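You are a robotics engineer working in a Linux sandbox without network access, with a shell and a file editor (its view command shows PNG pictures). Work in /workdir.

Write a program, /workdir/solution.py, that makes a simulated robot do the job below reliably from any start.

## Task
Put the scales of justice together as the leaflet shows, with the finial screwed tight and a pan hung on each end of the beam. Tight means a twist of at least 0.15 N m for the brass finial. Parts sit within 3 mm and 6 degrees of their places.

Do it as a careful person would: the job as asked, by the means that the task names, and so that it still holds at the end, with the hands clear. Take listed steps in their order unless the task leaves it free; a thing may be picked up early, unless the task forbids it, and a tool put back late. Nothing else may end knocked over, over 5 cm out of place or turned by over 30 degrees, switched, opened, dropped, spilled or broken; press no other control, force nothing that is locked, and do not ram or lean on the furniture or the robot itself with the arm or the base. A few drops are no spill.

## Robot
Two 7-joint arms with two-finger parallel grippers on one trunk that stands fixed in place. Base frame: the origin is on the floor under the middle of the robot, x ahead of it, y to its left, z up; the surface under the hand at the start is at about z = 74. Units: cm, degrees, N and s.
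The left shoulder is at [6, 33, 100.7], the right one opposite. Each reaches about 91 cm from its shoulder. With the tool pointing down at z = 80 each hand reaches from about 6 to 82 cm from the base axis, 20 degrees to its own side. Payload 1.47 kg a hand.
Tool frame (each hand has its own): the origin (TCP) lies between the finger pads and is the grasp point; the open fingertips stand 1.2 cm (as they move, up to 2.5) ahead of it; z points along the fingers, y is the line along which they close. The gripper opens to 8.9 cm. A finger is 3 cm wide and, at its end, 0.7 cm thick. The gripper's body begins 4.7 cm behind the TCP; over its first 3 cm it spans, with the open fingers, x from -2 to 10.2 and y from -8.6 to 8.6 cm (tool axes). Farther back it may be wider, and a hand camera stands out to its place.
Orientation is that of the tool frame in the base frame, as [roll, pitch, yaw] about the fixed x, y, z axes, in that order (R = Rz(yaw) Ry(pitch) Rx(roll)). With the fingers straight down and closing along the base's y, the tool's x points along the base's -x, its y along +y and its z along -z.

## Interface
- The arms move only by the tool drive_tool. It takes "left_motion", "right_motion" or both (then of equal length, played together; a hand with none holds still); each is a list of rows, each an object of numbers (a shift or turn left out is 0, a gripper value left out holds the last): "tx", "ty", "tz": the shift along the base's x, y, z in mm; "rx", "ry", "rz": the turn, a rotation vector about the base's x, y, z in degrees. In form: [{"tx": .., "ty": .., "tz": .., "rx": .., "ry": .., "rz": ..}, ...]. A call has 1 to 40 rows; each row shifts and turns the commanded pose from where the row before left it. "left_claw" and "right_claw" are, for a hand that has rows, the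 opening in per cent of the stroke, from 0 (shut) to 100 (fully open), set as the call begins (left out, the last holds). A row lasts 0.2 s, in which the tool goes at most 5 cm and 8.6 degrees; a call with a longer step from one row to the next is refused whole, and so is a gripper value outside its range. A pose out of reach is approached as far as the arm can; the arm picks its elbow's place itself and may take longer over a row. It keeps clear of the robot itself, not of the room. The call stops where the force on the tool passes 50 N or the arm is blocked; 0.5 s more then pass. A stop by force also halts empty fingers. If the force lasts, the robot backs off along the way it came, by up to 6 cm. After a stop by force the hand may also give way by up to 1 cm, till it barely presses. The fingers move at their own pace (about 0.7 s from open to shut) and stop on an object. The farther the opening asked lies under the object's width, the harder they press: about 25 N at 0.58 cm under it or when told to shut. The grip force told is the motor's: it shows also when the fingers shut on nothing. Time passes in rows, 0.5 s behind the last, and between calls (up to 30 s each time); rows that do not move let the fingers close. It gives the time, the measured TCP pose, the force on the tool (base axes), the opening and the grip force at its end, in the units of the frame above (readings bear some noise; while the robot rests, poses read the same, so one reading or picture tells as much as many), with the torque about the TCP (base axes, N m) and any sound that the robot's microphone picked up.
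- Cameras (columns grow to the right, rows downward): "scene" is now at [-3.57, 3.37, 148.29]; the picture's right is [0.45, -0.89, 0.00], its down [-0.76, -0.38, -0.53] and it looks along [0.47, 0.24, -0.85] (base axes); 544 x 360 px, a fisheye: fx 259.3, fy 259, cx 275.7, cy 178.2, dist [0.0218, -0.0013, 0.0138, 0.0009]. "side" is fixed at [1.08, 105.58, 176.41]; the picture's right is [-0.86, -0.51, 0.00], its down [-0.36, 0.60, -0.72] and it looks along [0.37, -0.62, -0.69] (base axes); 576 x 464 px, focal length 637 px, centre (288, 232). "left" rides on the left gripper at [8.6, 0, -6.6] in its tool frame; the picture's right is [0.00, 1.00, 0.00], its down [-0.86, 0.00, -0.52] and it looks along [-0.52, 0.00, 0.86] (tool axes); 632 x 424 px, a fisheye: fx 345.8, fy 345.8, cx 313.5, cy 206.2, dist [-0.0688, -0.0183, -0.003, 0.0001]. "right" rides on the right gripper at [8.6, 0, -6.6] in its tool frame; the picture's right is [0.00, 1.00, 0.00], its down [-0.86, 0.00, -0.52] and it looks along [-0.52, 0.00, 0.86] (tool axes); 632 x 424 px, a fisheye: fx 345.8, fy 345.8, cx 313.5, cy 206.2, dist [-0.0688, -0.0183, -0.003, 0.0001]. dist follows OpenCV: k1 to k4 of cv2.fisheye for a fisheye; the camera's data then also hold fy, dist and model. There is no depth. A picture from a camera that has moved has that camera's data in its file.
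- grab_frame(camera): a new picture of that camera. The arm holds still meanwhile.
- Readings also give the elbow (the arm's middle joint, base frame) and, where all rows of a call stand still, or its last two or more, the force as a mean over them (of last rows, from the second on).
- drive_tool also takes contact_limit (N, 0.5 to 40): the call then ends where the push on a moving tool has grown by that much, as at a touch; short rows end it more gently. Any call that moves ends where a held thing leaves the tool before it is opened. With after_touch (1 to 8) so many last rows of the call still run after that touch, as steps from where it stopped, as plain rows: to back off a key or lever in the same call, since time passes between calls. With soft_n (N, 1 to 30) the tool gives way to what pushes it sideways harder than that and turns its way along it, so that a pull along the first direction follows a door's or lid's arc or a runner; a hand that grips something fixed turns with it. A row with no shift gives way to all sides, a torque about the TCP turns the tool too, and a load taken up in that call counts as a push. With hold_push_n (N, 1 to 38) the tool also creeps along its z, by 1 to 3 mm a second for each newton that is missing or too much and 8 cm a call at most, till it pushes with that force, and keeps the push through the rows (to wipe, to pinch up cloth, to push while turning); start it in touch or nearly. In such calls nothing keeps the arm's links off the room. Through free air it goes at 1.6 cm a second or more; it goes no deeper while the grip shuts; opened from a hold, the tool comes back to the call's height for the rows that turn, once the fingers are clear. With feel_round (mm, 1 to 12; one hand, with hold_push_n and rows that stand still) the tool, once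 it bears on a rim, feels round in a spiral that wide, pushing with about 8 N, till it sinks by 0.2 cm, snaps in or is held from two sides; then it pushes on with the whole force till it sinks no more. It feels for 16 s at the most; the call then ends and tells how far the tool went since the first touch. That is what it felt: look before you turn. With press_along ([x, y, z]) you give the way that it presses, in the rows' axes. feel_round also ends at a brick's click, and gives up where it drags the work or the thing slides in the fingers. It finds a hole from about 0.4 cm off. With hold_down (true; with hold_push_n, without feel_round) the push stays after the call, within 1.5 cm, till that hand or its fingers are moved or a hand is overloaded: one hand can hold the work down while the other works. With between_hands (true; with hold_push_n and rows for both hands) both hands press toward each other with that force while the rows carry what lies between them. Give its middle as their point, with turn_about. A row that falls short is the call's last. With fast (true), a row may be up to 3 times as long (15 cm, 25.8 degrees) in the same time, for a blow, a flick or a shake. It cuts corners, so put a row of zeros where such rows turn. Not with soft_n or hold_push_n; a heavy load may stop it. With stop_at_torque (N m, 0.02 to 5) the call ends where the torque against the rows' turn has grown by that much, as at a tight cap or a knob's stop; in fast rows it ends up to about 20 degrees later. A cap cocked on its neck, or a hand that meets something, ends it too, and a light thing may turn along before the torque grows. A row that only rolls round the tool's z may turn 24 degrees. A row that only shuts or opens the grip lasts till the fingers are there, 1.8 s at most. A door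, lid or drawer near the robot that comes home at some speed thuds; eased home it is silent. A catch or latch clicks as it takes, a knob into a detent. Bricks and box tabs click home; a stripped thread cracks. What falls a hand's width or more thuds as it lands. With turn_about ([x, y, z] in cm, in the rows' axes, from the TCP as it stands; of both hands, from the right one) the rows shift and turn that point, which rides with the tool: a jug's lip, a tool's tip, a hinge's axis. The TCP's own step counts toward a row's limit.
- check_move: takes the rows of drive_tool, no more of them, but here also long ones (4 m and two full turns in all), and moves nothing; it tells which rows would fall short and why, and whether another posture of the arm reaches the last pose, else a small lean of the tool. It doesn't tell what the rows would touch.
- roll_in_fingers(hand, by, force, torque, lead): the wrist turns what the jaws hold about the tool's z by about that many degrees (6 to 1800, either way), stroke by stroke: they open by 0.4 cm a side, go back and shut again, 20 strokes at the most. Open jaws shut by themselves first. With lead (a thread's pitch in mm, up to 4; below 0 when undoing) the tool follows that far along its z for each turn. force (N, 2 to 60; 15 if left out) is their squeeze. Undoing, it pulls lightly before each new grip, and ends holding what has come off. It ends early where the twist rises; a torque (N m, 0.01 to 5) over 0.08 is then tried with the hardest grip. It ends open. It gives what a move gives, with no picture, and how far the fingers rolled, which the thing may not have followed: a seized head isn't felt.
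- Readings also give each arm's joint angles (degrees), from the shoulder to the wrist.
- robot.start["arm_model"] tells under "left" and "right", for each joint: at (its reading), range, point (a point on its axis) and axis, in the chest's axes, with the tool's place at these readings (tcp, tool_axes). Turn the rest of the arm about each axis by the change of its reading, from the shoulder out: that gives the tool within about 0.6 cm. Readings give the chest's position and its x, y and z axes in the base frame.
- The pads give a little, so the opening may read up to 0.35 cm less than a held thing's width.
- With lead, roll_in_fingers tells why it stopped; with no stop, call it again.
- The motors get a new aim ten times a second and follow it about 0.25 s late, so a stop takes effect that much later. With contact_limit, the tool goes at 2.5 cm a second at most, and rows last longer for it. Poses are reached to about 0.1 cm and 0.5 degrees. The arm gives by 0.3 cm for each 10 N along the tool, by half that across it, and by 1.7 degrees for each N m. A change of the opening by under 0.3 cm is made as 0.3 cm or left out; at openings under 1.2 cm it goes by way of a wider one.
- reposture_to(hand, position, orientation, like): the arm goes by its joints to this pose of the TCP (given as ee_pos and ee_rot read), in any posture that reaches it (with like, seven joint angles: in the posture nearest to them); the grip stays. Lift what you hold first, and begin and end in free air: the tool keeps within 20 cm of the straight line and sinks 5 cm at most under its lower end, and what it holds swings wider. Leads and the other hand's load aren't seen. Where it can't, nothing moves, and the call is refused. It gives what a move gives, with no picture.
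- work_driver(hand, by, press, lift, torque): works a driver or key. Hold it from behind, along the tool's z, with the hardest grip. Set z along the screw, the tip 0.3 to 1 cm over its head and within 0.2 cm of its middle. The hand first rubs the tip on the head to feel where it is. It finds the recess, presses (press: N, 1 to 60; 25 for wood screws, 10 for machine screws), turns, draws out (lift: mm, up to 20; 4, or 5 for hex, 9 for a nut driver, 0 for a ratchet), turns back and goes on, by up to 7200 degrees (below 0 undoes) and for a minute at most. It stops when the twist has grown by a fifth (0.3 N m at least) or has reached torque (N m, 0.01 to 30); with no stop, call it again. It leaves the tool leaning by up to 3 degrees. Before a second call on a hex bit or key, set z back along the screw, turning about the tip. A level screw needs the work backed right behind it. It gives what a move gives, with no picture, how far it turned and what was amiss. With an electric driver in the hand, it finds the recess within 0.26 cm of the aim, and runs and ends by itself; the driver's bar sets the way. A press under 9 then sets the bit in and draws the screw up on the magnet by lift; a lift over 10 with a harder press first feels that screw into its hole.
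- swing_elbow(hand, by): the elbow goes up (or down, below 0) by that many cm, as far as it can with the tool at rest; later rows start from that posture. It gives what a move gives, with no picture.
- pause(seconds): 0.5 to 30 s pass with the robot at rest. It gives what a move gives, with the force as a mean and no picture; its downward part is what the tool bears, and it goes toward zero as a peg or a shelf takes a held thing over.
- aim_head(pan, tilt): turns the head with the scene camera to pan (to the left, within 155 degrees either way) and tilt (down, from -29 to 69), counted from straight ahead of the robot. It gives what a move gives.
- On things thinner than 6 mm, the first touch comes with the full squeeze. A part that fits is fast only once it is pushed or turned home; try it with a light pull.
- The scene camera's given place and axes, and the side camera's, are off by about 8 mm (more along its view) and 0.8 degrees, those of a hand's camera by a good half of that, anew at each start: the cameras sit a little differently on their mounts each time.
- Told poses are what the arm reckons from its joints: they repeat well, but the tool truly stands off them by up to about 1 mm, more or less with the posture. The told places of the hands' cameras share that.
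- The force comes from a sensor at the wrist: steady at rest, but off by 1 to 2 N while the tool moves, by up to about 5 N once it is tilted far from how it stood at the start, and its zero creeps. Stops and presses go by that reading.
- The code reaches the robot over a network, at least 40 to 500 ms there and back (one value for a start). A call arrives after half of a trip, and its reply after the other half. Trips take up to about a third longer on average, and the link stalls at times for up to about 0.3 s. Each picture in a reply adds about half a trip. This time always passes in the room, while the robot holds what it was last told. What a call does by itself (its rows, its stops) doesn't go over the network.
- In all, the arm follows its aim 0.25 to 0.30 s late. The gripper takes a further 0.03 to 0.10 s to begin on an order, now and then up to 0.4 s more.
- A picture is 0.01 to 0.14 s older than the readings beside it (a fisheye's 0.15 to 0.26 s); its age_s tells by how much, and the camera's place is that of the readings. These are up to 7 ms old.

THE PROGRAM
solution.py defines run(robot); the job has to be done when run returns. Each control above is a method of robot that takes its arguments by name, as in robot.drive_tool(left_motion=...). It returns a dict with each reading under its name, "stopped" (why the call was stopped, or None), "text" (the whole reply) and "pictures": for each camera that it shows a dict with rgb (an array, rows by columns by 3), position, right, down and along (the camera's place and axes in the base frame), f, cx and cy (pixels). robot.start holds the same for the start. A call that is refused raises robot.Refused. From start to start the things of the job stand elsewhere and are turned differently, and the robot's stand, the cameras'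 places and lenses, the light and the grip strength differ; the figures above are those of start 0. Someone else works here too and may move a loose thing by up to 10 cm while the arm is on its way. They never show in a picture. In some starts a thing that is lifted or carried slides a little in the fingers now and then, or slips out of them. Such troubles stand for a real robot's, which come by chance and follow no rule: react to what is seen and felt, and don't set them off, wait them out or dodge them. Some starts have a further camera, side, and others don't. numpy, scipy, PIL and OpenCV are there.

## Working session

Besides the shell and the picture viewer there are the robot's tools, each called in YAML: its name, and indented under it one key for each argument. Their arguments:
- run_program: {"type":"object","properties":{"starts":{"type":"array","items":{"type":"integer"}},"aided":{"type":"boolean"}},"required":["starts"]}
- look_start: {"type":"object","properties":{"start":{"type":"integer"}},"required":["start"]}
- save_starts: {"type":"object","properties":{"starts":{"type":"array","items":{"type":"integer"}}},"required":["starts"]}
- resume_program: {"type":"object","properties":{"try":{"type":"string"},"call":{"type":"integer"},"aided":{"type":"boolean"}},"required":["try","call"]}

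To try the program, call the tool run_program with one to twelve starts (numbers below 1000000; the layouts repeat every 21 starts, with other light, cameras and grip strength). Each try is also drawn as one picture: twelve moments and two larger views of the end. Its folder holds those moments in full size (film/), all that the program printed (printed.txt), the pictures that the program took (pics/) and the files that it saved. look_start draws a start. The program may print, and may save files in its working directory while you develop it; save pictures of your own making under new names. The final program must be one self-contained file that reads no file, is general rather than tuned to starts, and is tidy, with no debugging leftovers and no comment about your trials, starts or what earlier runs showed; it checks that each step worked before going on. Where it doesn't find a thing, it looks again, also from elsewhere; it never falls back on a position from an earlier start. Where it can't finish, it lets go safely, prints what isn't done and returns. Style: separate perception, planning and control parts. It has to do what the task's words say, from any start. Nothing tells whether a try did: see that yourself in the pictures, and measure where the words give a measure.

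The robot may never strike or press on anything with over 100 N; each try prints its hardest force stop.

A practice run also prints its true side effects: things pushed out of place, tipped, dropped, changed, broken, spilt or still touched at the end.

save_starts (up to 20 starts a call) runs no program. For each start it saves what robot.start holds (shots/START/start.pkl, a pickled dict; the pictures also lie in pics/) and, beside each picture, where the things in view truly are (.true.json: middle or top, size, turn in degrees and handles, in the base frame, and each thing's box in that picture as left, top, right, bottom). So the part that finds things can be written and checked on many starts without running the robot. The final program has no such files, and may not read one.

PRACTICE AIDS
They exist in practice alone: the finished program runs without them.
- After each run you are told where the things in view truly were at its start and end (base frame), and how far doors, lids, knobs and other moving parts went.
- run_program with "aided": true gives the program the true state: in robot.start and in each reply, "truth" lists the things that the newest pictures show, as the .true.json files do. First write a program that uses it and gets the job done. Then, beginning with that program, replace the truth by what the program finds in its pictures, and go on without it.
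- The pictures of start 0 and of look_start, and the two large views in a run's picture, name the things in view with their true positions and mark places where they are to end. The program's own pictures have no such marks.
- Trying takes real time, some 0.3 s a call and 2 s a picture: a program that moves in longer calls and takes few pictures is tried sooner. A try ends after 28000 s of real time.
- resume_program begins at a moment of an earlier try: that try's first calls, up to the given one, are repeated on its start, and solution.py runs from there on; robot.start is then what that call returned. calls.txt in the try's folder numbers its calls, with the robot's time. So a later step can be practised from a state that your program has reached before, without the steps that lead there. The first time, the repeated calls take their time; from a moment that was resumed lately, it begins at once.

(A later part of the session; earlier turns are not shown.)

```bash
cd /workdir && cat src/e_kinematics.py src/f_grasps.py src/g_planner.py
```

```text
# ---------------------------------------------------------------------------
# Planning: the arms' kinematics
# ---------------------------------------------------------------------------

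WRIST_LENGTH = 24.7      # from the TCP back to the wrist
WRIST_OFFSET = 7.6       # from the tool's axis to the wrist
LONGEST_STRETCH = 64.2   # from the shoulder to the wrist, a little short of straight
TURN_WEIGHT = 20.0       # cm that count as much as one radian


class Arm:
    """Forward and inverse kinematics of one arm, for many postures at once."""

    def __init__(self, start, hand):
        model = start["arm_model"][hand]
        chest = pose(np.transpose(start["chest axes"]), start["chest position"])
        self.at = np.array(model["at"])
        self.low, self.high = np.transpose(model["range"])
        self.points = apply(chest, model["point"])
        self.axes = unit(np.array(model["axis"]) @ chest[:3, :3].T)
        self.crosses = np.cross(np.eye(3), self.axes[:, None])
        tool = chest @ pose(np.transpose(model["tool_axes"]), model["tcp"])
        self.tool = pose(Rotation.from_matrix(tool[:3, :3]).as_matrix(), tool[:3, 3])
        self.shoulder = self.points[0]

    def stretch(self, tools):
        """How far the wrist is from the shoulder, at the least, for each pose of the tool."""
        x, y, z = np.einsum("...ij,...i->j...", tools[..., :3, :3], self.shoulder - tools[..., :3, 3])
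        return np.hypot(np.hypot(x, y) - WRIST_OFFSET, z + WRIST_LENGTH)

    def forward(self, joints):
        """The tool's poses, and a point and the direction of each joint's axis."""
        angles = np.radians(joints - self.at)[..., None, None]
        R, t = np.tile(np.eye(3), (len(joints), 1, 1)), 0
        points, axes = [], []
        for i, cross in enumerate(self.crosses):
            points.append(R @ self.points[i] + t)
            axes.append(R @ self.axes[i])
            R = R @ (np.eye(3) + np.sin(angles[:, i]) * cross + (1 - np.cos(angles[:, i])) * (cross @ cross))
            t = points[-1] - R @ self.points[i]
        return pose(R, t) @ self.tool, np.stack(points, 1), np.stack(axes, 1)

    def solve(self, tools, joints, rounds, mobility=np.ones(7)):
        """Postures near the given ones for these poses, and whether they get there."""
        for _ in range(rounds):
            reached, points, axes = self.forward(joints)
            turns = np.cross(reached[:, :3, :3], tools[:, :3, :3], axis=1).sum(2) / 2
            error = np.hstack([tools[:, :3, 3] - reached[:, :3, 3], TURN_WEIGHT * turns])
            rates = np.concatenate([np.cross(axes, reached[:, None, :3, 3] - points), TURN_WEIGHT * axes], 2)
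            eased = rates * mobility[:, None]
            steps = np.degrees(eased @ np.linalg.solve(rates.transpose(0, 2, 1) @ eased + np.eye(6), error[..., None]))
            joints = joints + steps[..., 0] / np.maximum(1, np.abs(steps).max(1) / 20)
        return joints, np.linalg.norm(error, axis=1) < 0.1

    def postures(self, tools):
        """An elbow-up posture for each pose, and how awkward it is (infinite if out of reach)."""
        wrist = tools[:, :3, 3] - WRIST_LENGTH * tools[:, :3, 2] - self.shoulder
        joints = np.tile([0.0, 15, 0, 95, 0, 70, 0], (len(tools), 1))
        joints[:, 0] = -np.degrees(np.arctan2(wrist[:, 1], wrist[:, 0]))
        own = inv(self.forward(joints)[0]) @ tools
        joints[:, 6] = np.degrees(np.arctan2(own[:, 1, 0] - own[:, 0, 1], own[:, 0, 0] + own[:, 1, 1]))
        joints[:, 6] *= np.sign(self.axes[6] @ self.tool[:3, 2])
        joints, reached = self.solve(tools, joints, 25, np.array([1, 1, 0.02, 1, 1, 1, 1]))
        joints[:, 6] = (joints[:, 6] + 180) % 360 - 180
        stretch = np.linalg.norm(self.forward(joints)[1][:, 4] - self.shoulder, axis=1)
        elbow, roll, bend, spin = joints[:, 3:].T
        usable = (reached & (stretch < LONGEST_STRETCH) & (elbow > 20) & (bend > -70) & (bend < 135)
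                  & (joints > self.low + 15).all(1) & (joints < self.high - 15).all(1))
        cost = (np.maximum(stretch - 60, 0) ** 2 / 20 + (roll / 120) ** 2
                + np.maximum(1 - np.abs(bend) / 25, 0) + (np.maximum(np.abs(spin) - 100, 0) / 55) ** 2)
        return joints, np.where(usable, cost, np.inf)

    def follow(self, tools, joints):
        """The postures that the arm passes through along these poses, or None."""
        passed = []
        for tool in tools:
            (joints,), (reached,) = self.solve(tool[None], joints[None], 5)
            if not reached or (joints < self.low + 3).any() or (joints > self.high - 3).any():
                return None
            passed.append(joints)
        return np.array(passed)


# ---------------------------------------------------------------------------
# Planning: the ways to hold each part
# ---------------------------------------------------------------------------

Grasp = namedtuple("Grasp", "tool width cost carries")   # tool: its pose in the part's frame


def pinch(width, tip, tilt, cost, frame=np.eye(4), carries=True):
    """A grasp along the frame's y, either way round.

    The hand leans from the frame's z towards its x, with the middle of the
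    fingertips at tip (x, z). A grasp that does not carry only serves to drag."""
    tool = frame @ shift(tip[0], 0, tip[1]) @ turn(Y, tilt) @ turn(X, 180) @ shift(z=-fingertip(width))
    return [Grasp(tool @ turn(Z, spin), width, cost, carries) for spin in (0, 180)]


def sine_cosine(degrees):
    return np.array([np.sin(np.radians(degrees)), np.cos(np.radians(degrees))])


def plinth_grasps():
    """By the rod, else by the stud or the finial once the rod is covered."""
    for tilt in (0, 20, 40, 55):
        sine, cosine = sine_cosine(tilt)
        for azimuth, width in ((0, 0.5), (90, 1.0)):
            yield from pinch(width, (-sine, 12.5 - cosine), tilt, tilt / 60 + 1 - width, turn(Z, azimuth), False)
        for azimuth in range(0, 180, 30):
            for width, cost in ((0.45, 3), (2 * FINIAL_RADIUS, 6)):
                tip = (-FINGER_HALF_WIDTH * cosine * (tilt > 0), FINIAL_SEAT + 0.25 + FINGER_HALF_WIDTH * sine)
                yield from pinch(width, tip, tilt, tilt / 60 + cost, turn(Z, azimuth), False)


def column_grasps():
    for tilt in (0, 12, 25, 40):
        yield from pinch(3.2, (0, 10.7) - 1.7 * sine_cosine(tilt), tilt, tilt / 60)
    for tilt in (45, 60, 75, 90, 110, 130):
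        for bite in (1.2, 0.6):
            yield from pinch(2.55, (0, 6.0) - bite * sine_cosine(tilt), tilt, 2.2 - bite)


def beam_grasps():
    for tilt in (0, 15, 30, 45):
        tip = (-min(1.1, tilt / 23), 0.2 + FINGER_HALF_WIDTH * sine_cosine(tilt)[0])
        yield from pinch(1.95, tip, tilt, (tilt / 25) ** 2)
    for side in (90, -90):
        for bite in (0.55, 0.1):
            yield from pinch(BEAM_HEIGHT, (3.6, -bite), 0, 2 - bite, shift(z=BEAM_HEIGHT / 2) @ turn(X, side))
    for azimuth in (45, 65, 90, 115, 135, 225, 245, 270, 295, 315):
        for tilt in (20, 30, 40):
            yield from pinch(0.4, (0, 1.15 + tilt / 110), tilt, tilt / 20, shift(PIN_SPAN) @ turn(Z, azimuth), False)


def finial_grasps():
    width = 2 * FINIAL_RADIUS
    for tilt in (0, 15):
        yield from pinch(width, (0, 0.4 + tilt / 50), tilt, tilt / 30)
    for tilt, floors in ((30, [-0.3, 0.15]), (45, [-0.3, 0.15]), (60, [-0.3, 0.15]), (75, [0.15]), (90, [-0.6]),
                         (110, [-0.3]), (130, [0.4])):
        for floor in floors:
            sine, cosine = FINGER_HALF_WIDTH * np.abs(sine_cosine(tilt))
            overlap = FINIAL_DRUM - floor - min(sine, 0.9) * (tilt < 70)
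            yield from pinch(width, (0.2 - FINIAL_RADIUS + cosine, floor + sine), tilt, max(0.0, 1.5 - overlap))
    for aside in (0, 0.8):
        yield from pinch(FINIAL_HEIGHT, (aside, -0.35), 0, 2.5, shift(z=FINIAL_HEIGHT / 2) @ turn(X, 90))


def pan_grasps():
    for azimuth in range(0, 180, 15):
        for tilt in (0, 12, 25, 40, 60, 75, 90):
            for low in (BOSS_BOTTOM + 0.2, BOSS_BOTTOM + 0.45):
                sine, cosine = sine_cosine(tilt)
                aside = (tilt > 45) * np.array([-sine - FINGER_HALF_WIDTH * cosine, FINGER_HALF_WIDTH * sine - cosine])
                cost = tilt / 50 + abs(azimuth - 90) / 45 + 3 * (low - BOSS_BOTTOM - 0.2)
                yield from pinch(2.2, (0, low) + aside, tilt, cost, turn(Z, azimuth))


def finial_grip(plinth):
    """Where the TCP has to be to roll the finial by its drum, for this pose of the plinth."""
    return apply(plinth, (THREAD_TOP + 0.45 + fingertip(2 * FINIAL_RADIUS)) * Z)


def box_distance(points, boxes):
    """How far each point lies outside the nearest box, along the axis where that is most."""
    middles, halves = boxes.mean(-1), np.diff(boxes)[..., 0] / 2
    return np.min([(np.abs(points - middle) - half).max(-1) for middle, half in zip(middles, halves)], axis=0)


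def fitting(cloud, grasps):
    """The grasps in which a part's points touch nothing of the hand but the pads."""
    return [g for g in grasps if box_distance(apply(inv(g.tool), cloud), hand_boxes(g.width + 0.3)).min() > 0.02]


GRASPS = {kind: fitting(SHAPES[kind].cloud, grasps) for kind, grasps in (
    ("plinth", plinth_grasps()), ("column", column_grasps()), ("beam", beam_grasps()),
    ("finial", finial_grasps()), ("pan", pan_grasps()))}


# ---------------------------------------------------------------------------
# Planning: clearances, routes and the choice of grasps
# ---------------------------------------------------------------------------

HOVER = 8.0              # how far the open hand stands back for a look before it takes a part
PLAY = 1.4               # how much wider than a part the fingers open
HANDLING = 4.0           # the cost of one more pick and place, against the costs of awkward grasps
SHUN = 2.5               # the cost of a pose that has led to trouble
LINK_RADIUS = 5.5
BULGES = ((-7, 0), (0, 10), (0, -10), (-15, 0), (-10, 15), (-10, -15), (8, 0), (-24, 0))   # the detours of a route

# A beam that is held by its faces cannot be set down flat; let go like this, it tips onto its underside.
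TIPPED = [shift(z=0.6) @ resting("beam", turn(X, roll)) for roll in (48, -48)]

Site = namedtuple("Site", "pose way rest")               # way: the offsets through which a part comes in, if lifted
Move = namedtuple("Move", "cost hand grasp tool site")   # tool: where the hand takes the part


def table_site(T, rest=None):
    """A place on the table, with the pose in which a part that is left there comes to rest. Seats have none."""
    return Site(T, [2.5 * Z], T if rest is None else rest)


def seats(plinth, kind):
    """The free seats for a kind of part. Each way ends just over the first touch."""
    if kind != "pan":
        height = {"column": STEP_TOP, "beam": STEP_TOP + COLUMN_HEIGHT, "finial": THREAD_TOP}[kind]
        return [Site(plinth.pose @ shift(z=height), [(STUD_TOP - height + gap) * Z for gap in (2.0, 0.45)], None)]
    beam = plinth.pose @ dict(plinth.mounted)["beam"]
    hung = [plinth.pose @ offset for other, offset in plinth.mounted if other == "pan"]
    ends = beam @ turn(Z, np.array([0, 180])) @ shift(PIN_SPAN, 0, BEAM_HEIGHT - BOSS_BOTTOM)
    ways = [np.array([start, (2.3, 0, 2.6), (0, 0, 2.6), (0, 0, 2.0)])
            for start in ((6.3, 0, 2.6), (2.3, 5.9, 2.6), (2.3, -5.9, 2.6))]
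    return [Site(end, list(way @ end[:3, :3].T), None)
            for end in ends if all(apart(end, pan)[0] > PIN_SPAN for pan in hung) for way in ways]


def stages(plinth):
    """Each kind that is yet to be mounted, with the scales as they will stand by then."""
    for kind in PARTS[1 + len(plinth.mounted):]:
        yield kind, plinth
        plinth = plinth.moved(np.eye(4))
        plinth.mounted.append((kind, inv(plinth.pose) @ seats(plinth, kind)[0].pose))


def nearest_hold(kind, sites, grasp, tool):
    """The site, and the tool pose that holds a part there, which lie nearest to a tool pose."""
    holds = [(site, hold) for site in sites for hold in site.pose @ symmetries(kind) @ grasp.tool]
    return min(holds, key=lambda pair: np.dot(apart(pair[1], tool), (1, 0.2)))


def hand_points(opening):
    """The hand's boxes, with room to spare round all but the fingers' ends, and their corners."""
    boxes = np.vstack([hand_boxes(opening), [CAMERA_BOX]])
    boxes[4:] += (-0.5, 0.5)
    return boxes, np.array([(x, y, z) for xs, ys, zs in boxes for x in xs for y in ys for z in zs])


class Space:
    """The room that the table and some things leave free."""

    def __init__(self, things, table):
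        self.things, self.table = things, table
        self.cloud = np.vstack([thing.cloud for thing in things] + [[(0, 0, -1e3)]])
        self.tree = cKDTree(self.cloud)

    def plus(self, thing):
        return Space(self.things + [thing], self.table)

    def top(self, kinds):
        return max([thing.cloud[:, 2].max() for thing in self.things if thing.kind in kinds] + [self.table])

    def distance(self, points):
        return np.minimum(self.tree.query(points, distance_upper_bound=10)[0], 10)

    def hand_gap(self, tools, opening):
        """How far the hand stays from the things (3 cm at most); negative where it meets the table."""
        boxes, corners = hand_points(opening)
        gaps = np.where(apply(tools, corners)[..., 2].min(1) > self.table + 0.07, 3.0, -1.0)
        bounds = np.stack([corners.min(0), corners.max(0)], -1)[None]
        for chunk in np.array_split(np.flatnonzero(gaps > 0), 1 + len(tools) // 100):
            if len(chunk):
                near = self.cloud[cKDTree(tools[chunk, :3, 3]).query(self.cloud)[0] < 30]
                local = apply(inv(tools[chunk]), near)
                index = np.nonzero(box_distance(local, bounds) < 3)
                np.minimum.at(gaps, chunk[index[0]], box_distance(local[index], boxes))
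        return gaps

    def link_gap(self, arm, joints):
        """How far the forearm and the wrist stay from the things and the table."""
        points = arm.forward(joints)[1]
        spine = np.concatenate([np.linspace(points[:, 3], points[:, 4], 8), points[None, :, 6]])
        return np.minimum(self.distance(spine), spine[..., 2] - self.table).min(0) - LINK_RADIUS

    def admits(self, kind, site, gap):
        """Whether a part keeps this far from the things at a site and on its way there."""
        places = pose(p=np.array(site.way + [np.zeros(3)])) @ site.pose
        return self.load_gap(places, SHAPES[kind].cloud).min() > gap

    def load_gap(self, tools, load):
        return self.distance(apply(tools, load)).min(1) if len(load) else np.full(len(tools), 10.0)


class Planner:
    def __init__(self, start):
        self.arms = {hand: Arm(start, hand) for hand in HANDS}
        self.shunned = []        # (hand, tool pose) pairs that led to trouble

    def shun(self, hand, tools):
        """The extra cost of tool poses within about 4 cm or 25 degrees of those that led to trouble."""
        return sum(SHUN * (np.linalg.norm((tools - tool) * (7, 7, 7, 1), axis=(1, 2)) < 4)
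                   for other, tool in self.shunned if other == hand)

    def burden(self, hand, tools, openings, space):
        """How awkward each tool pose is; infinite if it is out of reach or not clear."""
        gaps, cost = np.zeros(len(tools)), np.full(len(tools), np.inf)
        near = self.arms[hand].stretch(tools) < LONGEST_STRETCH + 0.5
        for opening in np.unique(openings[near]):
            gaps[near & (openings == opening)] = space.hand_gap(tools[near & (openings == opening)], opening)
        clear = gaps > 0.07
        if clear.any():
            joints, awkward = self.arms[hand].postures(tools[clear])
            awkward[space.link_gap(self.arms[hand], joints) < 1] = np.inf
            cost[clear] = awkward + np.maximum(1 - gaps[clear], 0)
        return cost

    def rate(self, hand, kind, grasps, site, space):
        """The cost of each grasp at a site, and the tool pose of its best look-alike."""
        alike = site.pose @ symmetries(kind)[:, None] @ np.array([grasp.tool for grasp in grasps])
        tools, widths = alike.reshape(-1, 4, 4), np.tile([grasp.width for grasp in grasps], len(alike))
        tilt = 180 - lean(tools)
        cost = (site.rest is None) * ((tilt / 25) ** 2 + 8 * np.maximum(-tools[:, 2, 0], 0)) + self.shun(hand, tools)
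        stations = [(tools, widths)] + [(tools @ shift(z=-back), widths + PLAY) for back in (0, HOVER / 2, HOVER)]
        stations += [(shift(*offset) @ tools, widths) for offset in site.way]
        worst = np.zeros(len(tools))
        for poses, openings in stations:
            alive = np.isfinite(worst)
            if alive.any():
                worst[alive] = np.maximum(worst[alive], self.burden(hand, poses[alive], openings[alive], space))
        cost = (cost + worst + 0.2 * (1 - tools[:, 0, 0])).reshape(alike.shape[:2])
        return cost.min(0), alike[cost.argmin(0), np.arange(len(grasps))]

    def spare_sites(self, kind, space):
        """Places on the table, within both hands' reach, where a part can be set down and taken anew."""
        spots = np.array([(x, y, space.table) for x in range(42, 63, 4) for y in range(-16, 25, 4)], float)
        room = cKDTree(space.cloud[:, :2]).query(spots[:, :2])[0]
        merit = np.minimum(room, 18) - 0.1 * np.linalg.norm(spots[:, :2] - (52, 0), axis=1)
        rests = RESTS[kind][:2 if kind in ROUND else 1]
        sites = []
        for _ in range(2):
            spot = spots[merit.argmax()]
            merit[np.linalg.norm(spots - spot, axis=1) < 12] -= 100
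            for attitude, yaws in rests:
                for place in shift(*spot) @ turn(Z, np.arange(0, yaws[-1] + 1, 30)):
                    sites.append(table_site(place @ resting(kind, attitude)))
                    if kind == "beam":
                        sites += [table_site(place @ tipped, sites[-1].rest) for tipped in TIPPED]
        return [site for site in sites if space.admits(kind, site, 2.5)]

    def choose(self, thing, seats, space, holding=None):
        """The first move of the easiest way to bring a part to one of its seats, or None.

        With no seats given it is put aside. Holding is the hand and the grasp, if the part
        is in a hand already; with no way to a seat it is then put aside as well."""
        grasps = [grasp for grasp in GRASPS[thing.kind] if grasp.carries] + ([holding[1]] if holding else [])
        own = np.array([grasp.cost for grasp in grasps])

        def rated(site):
            return np.array([self.rate(hand, thing.kind, grasps, site, space)[0] for hand in HANDS])

        first, tools = zip(*(self.rate(hand, thing.kind, grasps, table_site(thing.pose), space) for hand in HANDS))
        if holding:
            first = np.full(np.shape(first), np.inf)
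            first[HANDS.index(holding[0]), -1] = 0
        if not np.isfinite(first).any():
            return None
        never = np.full(np.shape(first), np.inf)
        sites, arriving, leaving = [None] + seats, [never] + [rated(site) for site in seats], [first] + [never] * len(seats)
        for spare in (False, True):
            for site in self.spare_sites(thing.kind, space) if spare else []:
                sites.append(site)
                arriving.append(rated(site))
                leaving.append(arriving[-1] if site.rest is site.pose else rated(table_site(site.rest)))
            pairs = np.array(leaving)[:, None] + np.array(arriving) + own + HANDLING
            graph = pairs.min((2, 3))
            totals, before = dijkstra(np.where(np.isfinite(graph), graph, 0), indices=0, return_predecessors=True)
            totals[1 + len(seats):] += 1e3 if holding or not seats else np.inf
            step = 1 + np.r_[totals[1:], np.inf].argmin()
            total = np.r_[totals, np.inf][step]
            if total < 2 * HANDLING:
                break
        if not np.isfinite(total):
            return None
        while before[step] != 0:
            step = before[step]
        h, g = np.unravel_index(pairs[0, step].argmin(), pairs.shape[2:])
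        return Move(total, HANDS[h], grasps[g], tools[h][g], sites[step])

    def placing(self, hand, kind, grasp, sites, space):
        """The easiest of these sites for a part that is held so, with the tool's pose there, or None."""
        ratings = [self.rate(hand, kind, [grasp], site, space) for site in sites]
        options = [(costs[0], site, tools[0]) for site, (costs, tools) in zip(sites, ratings) if np.isfinite(costs[0])]
        return min(options, key=lambda option: option[0])[1:] if options else None

    def workable(self, plinth, space, limit):
        """Whether each step that is left can be done with no more than this cost."""
        if len(plinth.mounted) <= 3 and self.upright_hand(finial_grip(plinth.pose), space) is None:
            return False
        return all(self.easy(kind, seats(model, kind)[:3], space.plus(model), limit) for kind, model in stages(plinth))

    def takeable(self, thing, space, limit=8):
        return self.easy(thing.kind, [table_site(thing.pose)], space, limit)

    def easy(self, kind, sites, space, limit):
        """Whether a part can be held at one of these sites with no more than this cost."""
        grasps = sorted((g for g in GRASPS[kind] if g.carries and g.cost < limit), key=lambda g: g.cost)
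        batches = [grasps[first:first + 40] for first in range(0, len(grasps), 40)]
        return any((self.rate(hand, kind, batch, site, space)[0] + [g.cost for g in batch]).min() < limit
                   for batch in batches for site in sites for hand in HANDS)

    def upright_hand(self, point, space):
        """The hand and tool pose that can best roll the finial with the TCP at this point, or None."""
        tools = np.array([hand_down(point, azimuth) for azimuth in range(-180, 180, 15)])
        if space.hand_gap(tools, 2 * FINIAL_RADIUS + PLAY).min() < 0.07:
            return None
        costs = []
        for hand in HANDS:
            joints, cost = self.arms[hand].postures(np.vstack([tools, shift(z=3) @ tools]))
            costs.append(cost.reshape(2, -1).max(0) + np.abs(joints[:len(tools), 6]) / 180 + self.shun(hand, tools))
        h, t = np.unravel_index(np.argmin(costs), np.shape(costs))
        return (HANDS[h], tools[t]) if np.isfinite(costs[h][t]) else None

    def drag(self, thing, space, suits):
        """The shortest slide of a thing over the table that makes it suit, as a Move, or None."""
        load = thing.cloud
        grasps = fitting(apply(inv(thing.pose), load), GRASPS[thing.kind])
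        centre = shift(*thing.pose[:2, 3])
        slides = [(np.hypot(x, y) + abs(yaw) / 6, shift(x, y) @ centre @ turn(Z, yaw) @ inv(centre))
                  for x in range(-18, 7, 3) for y in range(-12, 13, 3) for yaw in (0, 25, -25, 50, -50)]
        starts = {hand: self.rate(hand, thing.kind, grasps, table_site(thing.pose), space) for hand in HANDS}
        options = sorted((costs[g] + grasps[g].cost, hand, g) for hand, (costs, _) in starts.items()
                         for g in np.flatnonzero(np.isfinite(costs)))
        for _, slide in sorted(slides, key=lambda pair: pair[0])[1:] if options else []:
            goal = slide @ thing.pose
            motions = line(thing.pose, goal) @ inv(thing.pose)
            gaps = space.load_gap(motions, load)
            if gaps.min() < min(1.5, gaps[0] - 0.05) or gaps[-1] < 1.5 or not suits(thing.moved(slide)):
                continue
            for cost, hand, g in options[:8]:
                tool = starts[hand][1][g]
                passing = np.vstack([motions @ tool, [slide @ tool @ shift(z=-HOVER)]])
                if np.isfinite(self.burden(hand, passing, np.full(len(passing), grasps[g].width + PLAY), space)).all():
                    return Move(cost, hand, grasps[g], tool, Site(goal, [], goal))
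        return None

    def retreat(self, hand, tool):
        """The pose to which a hand draws back along its fingers, as far as the arm's reach lets it."""
        tools = tool @ pose(p=np.outer(np.linspace(HOVER, 3, 6), -Z))
        within = self.arms[hand].stretch(tools) < LONGEST_STRETCH + 0.3
        return tools[within.argmax() if within.any() else -1]

    def climb(self, hand, tool, height):
        """A path up by this height that draws in where the arm's reach ends, or None."""
        arm = self.arms[hand]
        inward = unit((arm.shoulder - tool[:3, 3]) * (1, 1, 0))
        rises, pulls = np.linspace(0, height, 2 + int(height / 2))[1:], np.arange(0, 18, 1.5)
        tools = pose(p=rises[:, None, None] * Z + pulls[:, None] * inward) @ tool
        within = arm.stretch(tools) < LONGEST_STRETCH - 0.7 * (rises[:, None] > 2)
        if not within.any(1).all():
            return None
        return np.vstack([[tool], tools[np.arange(len(rises)), within.argmax(1)]])

    def route(self, hand, joints, start, goal, opening, load, space):
        """A clear path for the tool: up, across and down. Load: the held part's points in the tool frame."""
        arm = self.arms[hand]
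        outline = np.vstack([hand_points(opening)[1], load])

        def lowest(tools):
            return apply(tools, outline)[..., 2].min(-1)

        def gaps(tools):
            return np.minimum(space.hand_gap(tools, opening), space.load_gap(tools, load))

        def passable(path):
            reach = np.min([np.linalg.norm((path[:, :3, 3] - end[:3, 3]) / (4, 4, 40), axis=1) + 0.7 * gap - 0.1
                            for end, gap in zip((start, goal), at_ends)], axis=0)
            if (gaps(path) < np.minimum(reach, 2.0)).any():
                return False
            passed = arm.follow(path, joints)
            return passed is not None and space.link_gap(arm, passed).min() > 0.5

        at_ends = gaps(np.array([start, goal]))
        distance, angle = apart(start, goal)
        if distance < 6 and angle < 30 and passable(line(start, goal)):
            return line(start, goal)
        tall = ("column", "pan") if len(load) else ("column", "pan", "plinth", "finial")
        safe = max(space.top(tall) + 2.5, space.table + 6, min(lowest(goal), space.table + 22))
        for level in safe + np.array([0, 5, 10, -4, -8]):
            up, down = (self.climb(hand, end, max(level - lowest(end), 0.01)) for end in (start, goal))
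            risen = arm.follow(up, joints) if up is not None and down is not None else None
            if risen is None:
                continue
            arrived = arm.postures(down[-1:])[0][0]
            count = int(max(apart(up[-1], down[-1])[0] / 1.2, np.abs(arrived - risen[-1]).max() / 4)) + 3
            shares = np.linspace(0, 1, count)
            swing = arm.forward(risen[-1] + shares[:, None] * (arrived - risen[-1]))[0]
            bumps = np.sin(np.pi * np.array([shares, shares ** 2.5, (1 - shares) ** 2.5]))
            for detour in [(0, 0, 0)] + [np.outer(bump, (*bulge, 0)) for bulge in BULGES for bump in bumps]:
                across = pose(p=detour) @ swing
                across[:, 2, 3] += np.maximum(level - lowest(across), 0)
                path = np.vstack([up[1:], across[1:-1], down[::-1]])
                if passable(path):
                    return path
        return None
```

```bash
cd /workdir && cat src/h_control.py; sed -n 1,330p src/i_job.py
```

```text
# ---------------------------------------------------------------------------
# Control: moving the hands and reading them
# ---------------------------------------------------------------------------

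ROW_TURN = 7.5           # degrees
MOST_ROWS = 40


def rows_along(path, step):
    """Rows that follow a path with a gentle start and end, none longer than step."""
    effort = [max(distance / step, angle / ROW_TURN, 1e-6) for distance, angle in map(apart, path, path[1:])]
    marks = np.r_[0, np.cumsum(effort)]
    if marks[-1] < 1:
        pace = np.ones(1)
    else:
        count = int(marks[-1]) + 3
        pace = np.minimum(np.minimum(np.arange(count), np.arange(count)[::-1]) + 1, 3)
    places = np.interp(np.cumsum(pace) / pace.sum() * marks[-1], marks, np.arange(len(path)))
    index = np.minimum(places.astype(int), len(path) - 2)
    stops = [path[0]] + [between(path[i], path[i + 1], share) for i, share in zip(index, places - index)]
    return [dict(zip(("tx", "ty", "tz", "rx", "ry", "rz"), np.r_[10 * (b - a)[:3, 3], rotation_vector(a, b)].tolist()))
            for a, b in zip(stops, stops[1:])]


class Hands:
    """The robot's two hands, with their latest readings."""

    def __init__(self, robot):
        self.robot, self.readings = robot, robot.start
        self.aims = {}           # the commanded poses, where known; the hands stick a little off them

    def call(self, control, **arguments):
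        try:
            reply = getattr(self.robot, control)(**arguments)
        except self.robot.Refused as refusal:
            raise Trouble(f"{control} was refused: {refusal}") from refusal
        if "left_ee_pos" in reply:
            self.readings = reply
        return reply

    def tool(self, hand):
        R = Rotation.from_euler("xyz", self.readings[hand + "_ee_rot"], degrees=True).as_matrix()
        return pose(R, self.readings[hand + "_ee_pos"])

    def joints(self, hand):
        return np.array(self.readings[hand + "_joint angles"])

    def opening(self, hand):
        return float(np.clip(self.readings[hand + "_grip_width"], 0, FULL_OPENING))

    def drive(self, hand, rows, **options):
        """Play rows; gives the reason if they were stopped."""
        for first in range(0, len(rows), MOST_ROWS):
            stopped = self.call("drive_tool", **{hand + "_motion": rows[first:first + MOST_ROWS]}, **options)["stopped"]
            if stopped:
                return stopped
        return None

    def follow(self, hand, path, step=3.5, **options):
        aim = self.aims.pop(hand, self.tool(hand))
        stopped = self.drive(hand, rows_along(np.vstack([[aim], path]), step), **options)
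        distance, angle = apart(path[-1], self.tool(hand))
        if not stopped and distance < 0.3 and angle < 2:
            self.aims[hand] = between(path[-1], self.tool(hand), 0.25)
        return stopped

    def straight(self, hand, goal, step=2.0, **options):
        return self.follow(hand, goal[None], step, **options)

    def reposture(self, hand, goal, joints):
        self.aims.pop(hand, None)
        self.call("reposture_to", hand=hand, position=goal[:3, 3].tolist(), like=joints.tolist(),
                  orientation=Rotation.from_matrix(goal[:3, :3]).as_euler("xyz", degrees=True).tolist())

    def open(self, hand, opening):
        self.drive(hand, [{}], **{hand + "_claw": float(min(100, 100 * opening / FULL_OPENING))})

    def feel(self, hand):
        """Press down lightly and feel round in a spiral till the held part sinks."""
        self.aims.pop(hand, None)
        self.drive(hand, [{}], hold_push_n=4, feel_round=4, press_along=[0, 0, -1])

    def screw(self, hand, degrees, torque, lead):
        """Roll what lies between the fingers, clockwise if degrees is positive; tells whether the twist rose."""
        self.aims.pop(hand, None)
        reply = self.call("roll_in_fingers", hand=hand, by=degrees, force=15, torque=torque, lead=lead)
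        return "twist" in (reply["stopped"] or "")

    def bears_twist(self, hand, torque):
        """Grip and turn clockwise by a few degrees; tells whether this torque was met."""
        self.aims.pop(hand, None)
        self.open(hand, 0)
        return "torque" in (self.drive(hand, [{"rz": -0.3}] * 20, stop_at_torque=torque) or "")

    def pause(self, seconds):
        self.call("pause", seconds=seconds)

    def picture(self, hand):
        self.pause(0.5)
        return self.call("grab_frame", camera=hand)["pictures"][hand]


# ---------------------------------------------------------------------------
# Control: getting about and looking, with one hand at a time
# ---------------------------------------------------------------------------

PARKS = {"left": hand_down((44, 52, 108)), "right": hand_down((44, -52, 108))}
LOOKOUTS = [
    {"left": [((58, 40, 103), 0, 35), ((58, 24, 103), 90, 15), ((58, 32, 103), -90, 15)],
     "right": [((58, -8, 103), 0, 35), ((58, -6, 103), -70, 12), ((58, -6, 103), 110, 15)]},
    {"left": [((44, 48, 104), 20, 15), ((64, 50, 103), 60, 25), ((62, 16, 103), 0, 30), ((42, 16, 104), -60, 10)],
     "right": [((44, -26, 104), -20, 15), ((64, -28, 103), -60, 25), ((64, 2, 103), 50, 25), ((42, -2, 104), 60, 10)]},
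]
FEELER = 3.0             # N, the touch that ends a careful move


class Worker:
    def __init__(self, robot):
        self.hands, self.planner, self.scene = Hands(robot), Planner(robot.start), Scene()
        self.hand = None         # the working hand; the other one is parked
        self.grasp = None        # how it holds a part, as last measured
        self.way_back = []       # the poses by which it came into a tight place

    @property
    def tool(self):
        return self.hands.tool(self.hand)

    def space(self, *without):
        things = [thing for thing in self.scene.parts + [self.scene.leaflet] if thing and thing not in without]
        return Space(things, self.scene.calibration.table)

    def route(self, goal):
        held = self.scene.held
        load = apply(inv(self.grasp.tool), SHAPES[held.kind].cloud) if held else np.zeros((0, 3))
        return self.planner.route(self.hand, self.hands.joints(self.hand), self.tool, goal,
                                  self.hands.opening(self.hand), load, self.space())

    def plain_posture(self, tool):
        return self.planner.arms[self.hand].postures(tool[None])[0][0]

    def back_off(self):
        while self.way_back:
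            self.hands.straight(self.hand, self.way_back.pop(), 1.0)

    def park(self, routed=True):
        """Take the hand aside and bring its arm into its plainest posture. With no route, it goes straight up first."""
        self.back_off()
        park = PARKS[self.hand]
        path = self.route(park) if routed else None
        if path is None:
            path = self.planner.climb(self.hand, self.tool, max(park[2, 3] - self.tool[2, 3], 0.5))
        if path is not None:
            self.hands.follow(self.hand, path)
        self.hands.reposture(self.hand, park, self.plain_posture(park))

    def use(self, hand, opening):
        """Work with this hand from now on; an arm that has wound itself up is straightened."""
        self.back_off()
        if self.hand and (self.hand != hand or np.abs(self.plain_posture(self.tool) - self.hands.joints(hand)).max() > 45):
            self.park()
        self.hand = hand
        if abs(self.hands.opening(hand) - opening) > 0.3:
            self.hands.open(hand, opening)

    def travel(self, goal):
        self.back_off()
        path = self.route(goal)
        if path is None:
            self.park()
            path = self.route(goal)
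        if path is None:
            raise Trouble(f"there is no clear way for the {self.hand} hand")
        self.arrive(self.hands.follow(self.hand, path), goal)

    def creep(self, goal, step=0.5):
        """A straight move that ends at a touch."""
        self.arrive(self.hands.straight(self.hand, goal, step, contact_limit=2 * FEELER), goal)

    def arrive(self, stopped, goal):
        self.check_hold()
        distance, angle = apart(self.tool, goal)
        if distance > 0.5 or angle > 3:
            raise Trouble(f"the {self.hand} hand stayed {distance:.1f} cm and {angle:.0f} degrees short ({stopped})")

    def check_hold(self):
        held = self.scene.held
        if held and self.hands.opening(self.hand) < max(self.grasp.width - 0.7, 0.15):
            self.scene.forget(held)
            raise Surprise(f"the {held.kind} has left the fingers")

    def view(self):
        picture = self.hands.picture(self.hand)
        return View(self.hand, picture, self.scene.calibration, self.tool, self.hands.opening(self.hand))

    def look(self):
        """Take a picture and bring the scene and the grasp up to date."""
        view, held = self.view(), self.scene.held
        self.check_hold()
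        if held:
            held.pose = self.tool @ inv(self.grasp.tool)
            self.scene.locate_held(view)
            self.grasp = self.grasp._replace(tool=inv(held.pose) @ self.tool)
        self.scene.update(view)
        return view

    def look_at_plinth(self):
        view = self.look()
        if not self.scene.locate_plinth([view]):
            raise Surprise("the plinth is not where it was")
        return view

    def tour(self, lookouts):
        """Pictures from those of these places that the hands can get to."""
        views = []
        for hand in sorted(lookouts, key=lambda hand: hand != self.hand):
            for lookout in lookouts[hand]:
                self.use(hand, FULL_OPENING)
                path = self.route(hand_down(*lookout))
                if path is None:
                    self.park()
                    path = self.route(hand_down(*lookout))
                if path is not None:
                    self.hands.follow(hand, path)
                    views.append(self.view())
        return views

    def round_plinth(self):
        """Lookouts from which the plinth is seen closely and from several sides."""
        middle = self.scene.plinth.middle
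        hand = HANDS[int(middle[1] < 0)]
        places = [(middle + apply(turn(Z, azimuth), (-14, 0, 18)), azimuth, 30) for azimuth in (-80, -20, 40, 100)]
        return {hand: places}


# ---------------------------------------------------------------------------
# Control: taking, leaving and mounting parts
# ---------------------------------------------------------------------------

CAUGHT = {"column": 1.0, "beam": 0.45, "finial": 0.45, "pan": 0.75}   # a part that catches stays higher over its seat
TIGHT = 0.15             # N m
TWIST = 0.24             # N m, well over tight and well under what turns the plinth on the table
THREAD_LEAD = 0.8        # mm


class Handler(Worker):
    def __init__(self, robot):
        super().__init__(robot)
        self.intent = None       # the hand and the tool pose that the present plan depends on

    def pick(self, thing, move):
        opening = move.grasp.width + PLAY
        self.intent = move.hand, move.tool
        self.use(move.hand, opening)
        self.travel(move.tool @ shift(z=-HOVER))
        if not self.scene.locate(thing, [self.look()]):
            raise Surprise(f"the {thing.kind} is not where it was")
        _, tool = nearest_hold(thing.kind, [table_site(thing.pose)], move.grasp, move.tool)
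        distance, angle = apart(tool, move.tool)
        if distance > 1 or angle > 8:
            raise Surprise(f"the {thing.kind} has moved")
        if self.space(thing).hand_gap(line(tool @ shift(z=-HOVER), tool), opening).min() < 0:
            raise Trouble(f"the {thing.kind} has to be taken another way")
        self.hands.straight(self.hand, tool @ shift(z=1 - HOVER))
        self.way_back = [tool @ shift(z=-HOVER)]
        self.creep(tool)
        self.hands.open(self.hand, 0)
        width = self.hands.opening(self.hand)
        if abs(width - move.grasp.width + 0.05) > 0.35:
            self.let_go(opening)
            self.scene.forget(thing)
            self.look()
            raise Trouble(f"the fingers closed to {width:.1f} cm where the {thing.kind} should be")
        self.scene.parts.remove(thing)
        self.scene.held, self.grasp, self.way_back = thing, move.grasp, []

    def let_go(self, opening):
        self.hands.open(self.hand, opening)
        self.way_back = [self.planner.retreat(self.hand, self.tool)]
        self.back_off()

    def lower(self, goal, beyond=0.7):
        """Go down till the held part bears; gives how far it then is over its goal."""
        self.hands.straight(self.hand, shift(z=-beyond) @ goal, 0.25, contact_limit=FEELER)
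        self.check_hold()
        return self.tool[2, 3] - goal[2, 3]

    def head_for(self, sites):
        """Carry the held part to where the way into the easiest of these sites begins; gives it and the tool's goal."""
        kind = self.scene.held.kind
        placing = self.planner.placing(self.hand, kind, self.grasp, sites, self.space())
        if placing is None:
            raise Trouble(f"the {kind} cannot be brought there as it is held")
        site, goal = placing
        self.intent = self.hand, goal
        self.travel(shift(*site.way[0]) @ goal)
        return site, goal

    def leave(self, site):
        """Let the held part go at a site on the table, and see how it has come to rest."""
        thing, self.scene.held = self.scene.held, None
        thing.pose, thing.perched = site.rest, False
        self.scene.parts.append(thing)
        self.let_go(self.grasp.width + PLAY)
        if not self.scene.locate(thing, [self.look()]):
            self.scene.forget(thing)

    def put_down(self, site):
        kind = self.scene.held.kind
        _, goal = self.head_for([site])
        self.look()
        if not self.space().admits(kind, site, 1.0):
            raise Surprise(f"the place for the {kind} is no longer free")
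        _, goal = nearest_hold(kind, [site], self.grasp, goal)
        self.creep(shift(z=1.5) @ goal)
        if self.lower(goal, 0.5 if site.rest is site.pose else 0) > 0.7:
            raise Trouble(f"the {kind} did not come down on the table")
        self.leave(site)

    def drag(self, site):
        """Slide the held part over the table; the heavy plinth is eased off it a little."""
        held = self.scene.held
        _, goal = nearest_hold(held.kind, [site], self.grasp, site.pose @ inv(held.pose) @ self.tool)
        raised = shift(z=0.5 if held.kind == "plinth" else 0.05)
        self.hands.follow(self.hand, raised @ np.array([self.tool, goal]), 0.8)
        self.hands.straight(self.hand, goal)
        self.leave(site)

    def line_up(self, site, goal, stations):
        """Bring the held part along these stations of its way, steering by sight; gives the seat and the tool's goal."""
        held = self.scene.held
        for count, (here, there) in enumerate(zip(stations, stations[1:] + stations[-1:] * 3), 1):
            self.look_at_plinth()
            if held.fit < GOOD_FIT:
                raise Trouble(f"the {held.kind} is not seen in the fingers as it should be")
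            before, (seat, goal) = goal, nearest_hold(held.kind, seats(self.scene.plinth, held.kind), self.grasp, goal)
            distance, angle = apart(before, goal)
            if distance > 1.5 or angle > 15:
                raise Surprise(f"the {held.kind} and its seat have shifted against each other")
            if distance > 0.3 or angle > 3:
                self.creep(shift(*here) @ goal)
            if here is not there:
                self.way_back.append(shift(*here) @ goal)
            self.creep(shift(*there) @ goal)
            if count >= len(stations) and distance < 0.08:
                break
        return site._replace(pose=seat.pose), goal

    def insert(self, goal):
        """Slide the held part home, feeling for the hole where it catches; tells whether it got there."""
        caught = CAUGHT[self.scene.held.kind]
        over = self.lower(goal)
        for _ in range(4):
            if over < caught:
                break
            self.hands.feel(self.hand)
            self.check_hold()
            before, over = over, self.tool[2, 3] - goal[2, 3]
            if before - over < 0.15:
                break
        return -0.55 < over < caught

    def mount(self, sites):
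        kind = self.scene.held.kind
        site, goal = self.head_for(sites)
        stations = list(site.way)
        for _ in range(3):
            site, goal = self.line_up(site, goal, stations)
            self.way_back.append(self.tool)
            if self.insert(goal):
                self.scene.held = None
                self.scene.mounted.append((kind, inv(self.scene.plinth.pose) @ site.pose))
                return self.let_go(self.grasp.width + PLAY)
            print(f"the {kind} did not go home")
            self.hands.straight(self.hand, self.way_back.pop(), 1.0)
            stations = stations[-1:]
        raise Trouble(f"the {kind} would not go to its seat")

    def grip_finial(self):
        """Set a hand upright round the finial's drum."""
        self.intent = self.planner.upright_hand(finial_grip(self.scene.plinth.pose), self.space())
        if self.intent is None:
            raise Trouble("no hand can stand upright over the finial")
        hand, tool = self.intent
        self.use(hand, 2 * FINIAL_RADIUS + PLAY)
        self.travel(shift(z=3) @ tool)
        self.look_at_plinth()
        grip = finial_grip(self.scene.plinth.pose)
        if np.linalg.norm(grip - tool[:3, 3]) > 1:
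            raise Surprise("the finial is not where it was")
        tool = pose(tool[:3, :3], grip)
        self.hands.straight(hand, shift(z=2.8) @ tool)
        self.way_back = [shift(z=3) @ tool]
        self.creep(tool)

    def screw_finial(self):
        """Roll the finial down its thread till it is hard to turn; tells whether it then bears the twist."""
        self.grip_finial()
        try:
            stiff = any(self.hands.screw(self.hand, 1800, TWIST, THREAD_LEAD) for _ in range(4))
            return stiff and self.hands.bears_twist(self.hand, 1.2 * TIGHT)
        finally:
            self.let_go(2 * FINIAL_RADIUS + PLAY)

    def loosen_finial(self):
        self.grip_finial()
        try:
            self.hands.screw(self.hand, -540, 2 * TWIST, -THREAD_LEAD)
        finally:
            self.let_go(2 * FINIAL_RADIUS + PLAY)


# ---------------------------------------------------------------------------
# Control: the job, step by step
# ---------------------------------------------------------------------------

STEPS = ("column", "beam", "finial", "tightening", "pan", "pan", "inspection")
PATIENCE = 16            # tries at one step
IN_PLACE = (0.3, 6.0)    # cm and degrees


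def in_place(deviation, slack=1.0):
    """Whether a part that is seen so far from its seat counts as mounted; slack allows for a rough measure."""
    return deviation is not None and (np.array(apart(deviation, np.eye(4))) < slack * np.array(IN_PLACE)).all()


class Job(Handler):
    def __init__(self, robot):
        super().__init__(robot)
        self.tight = self.inspected = False
        self.setbacks = 0        # since the held part was taken
        self.approved = None     # where the plinth stood when it was last found workable
```

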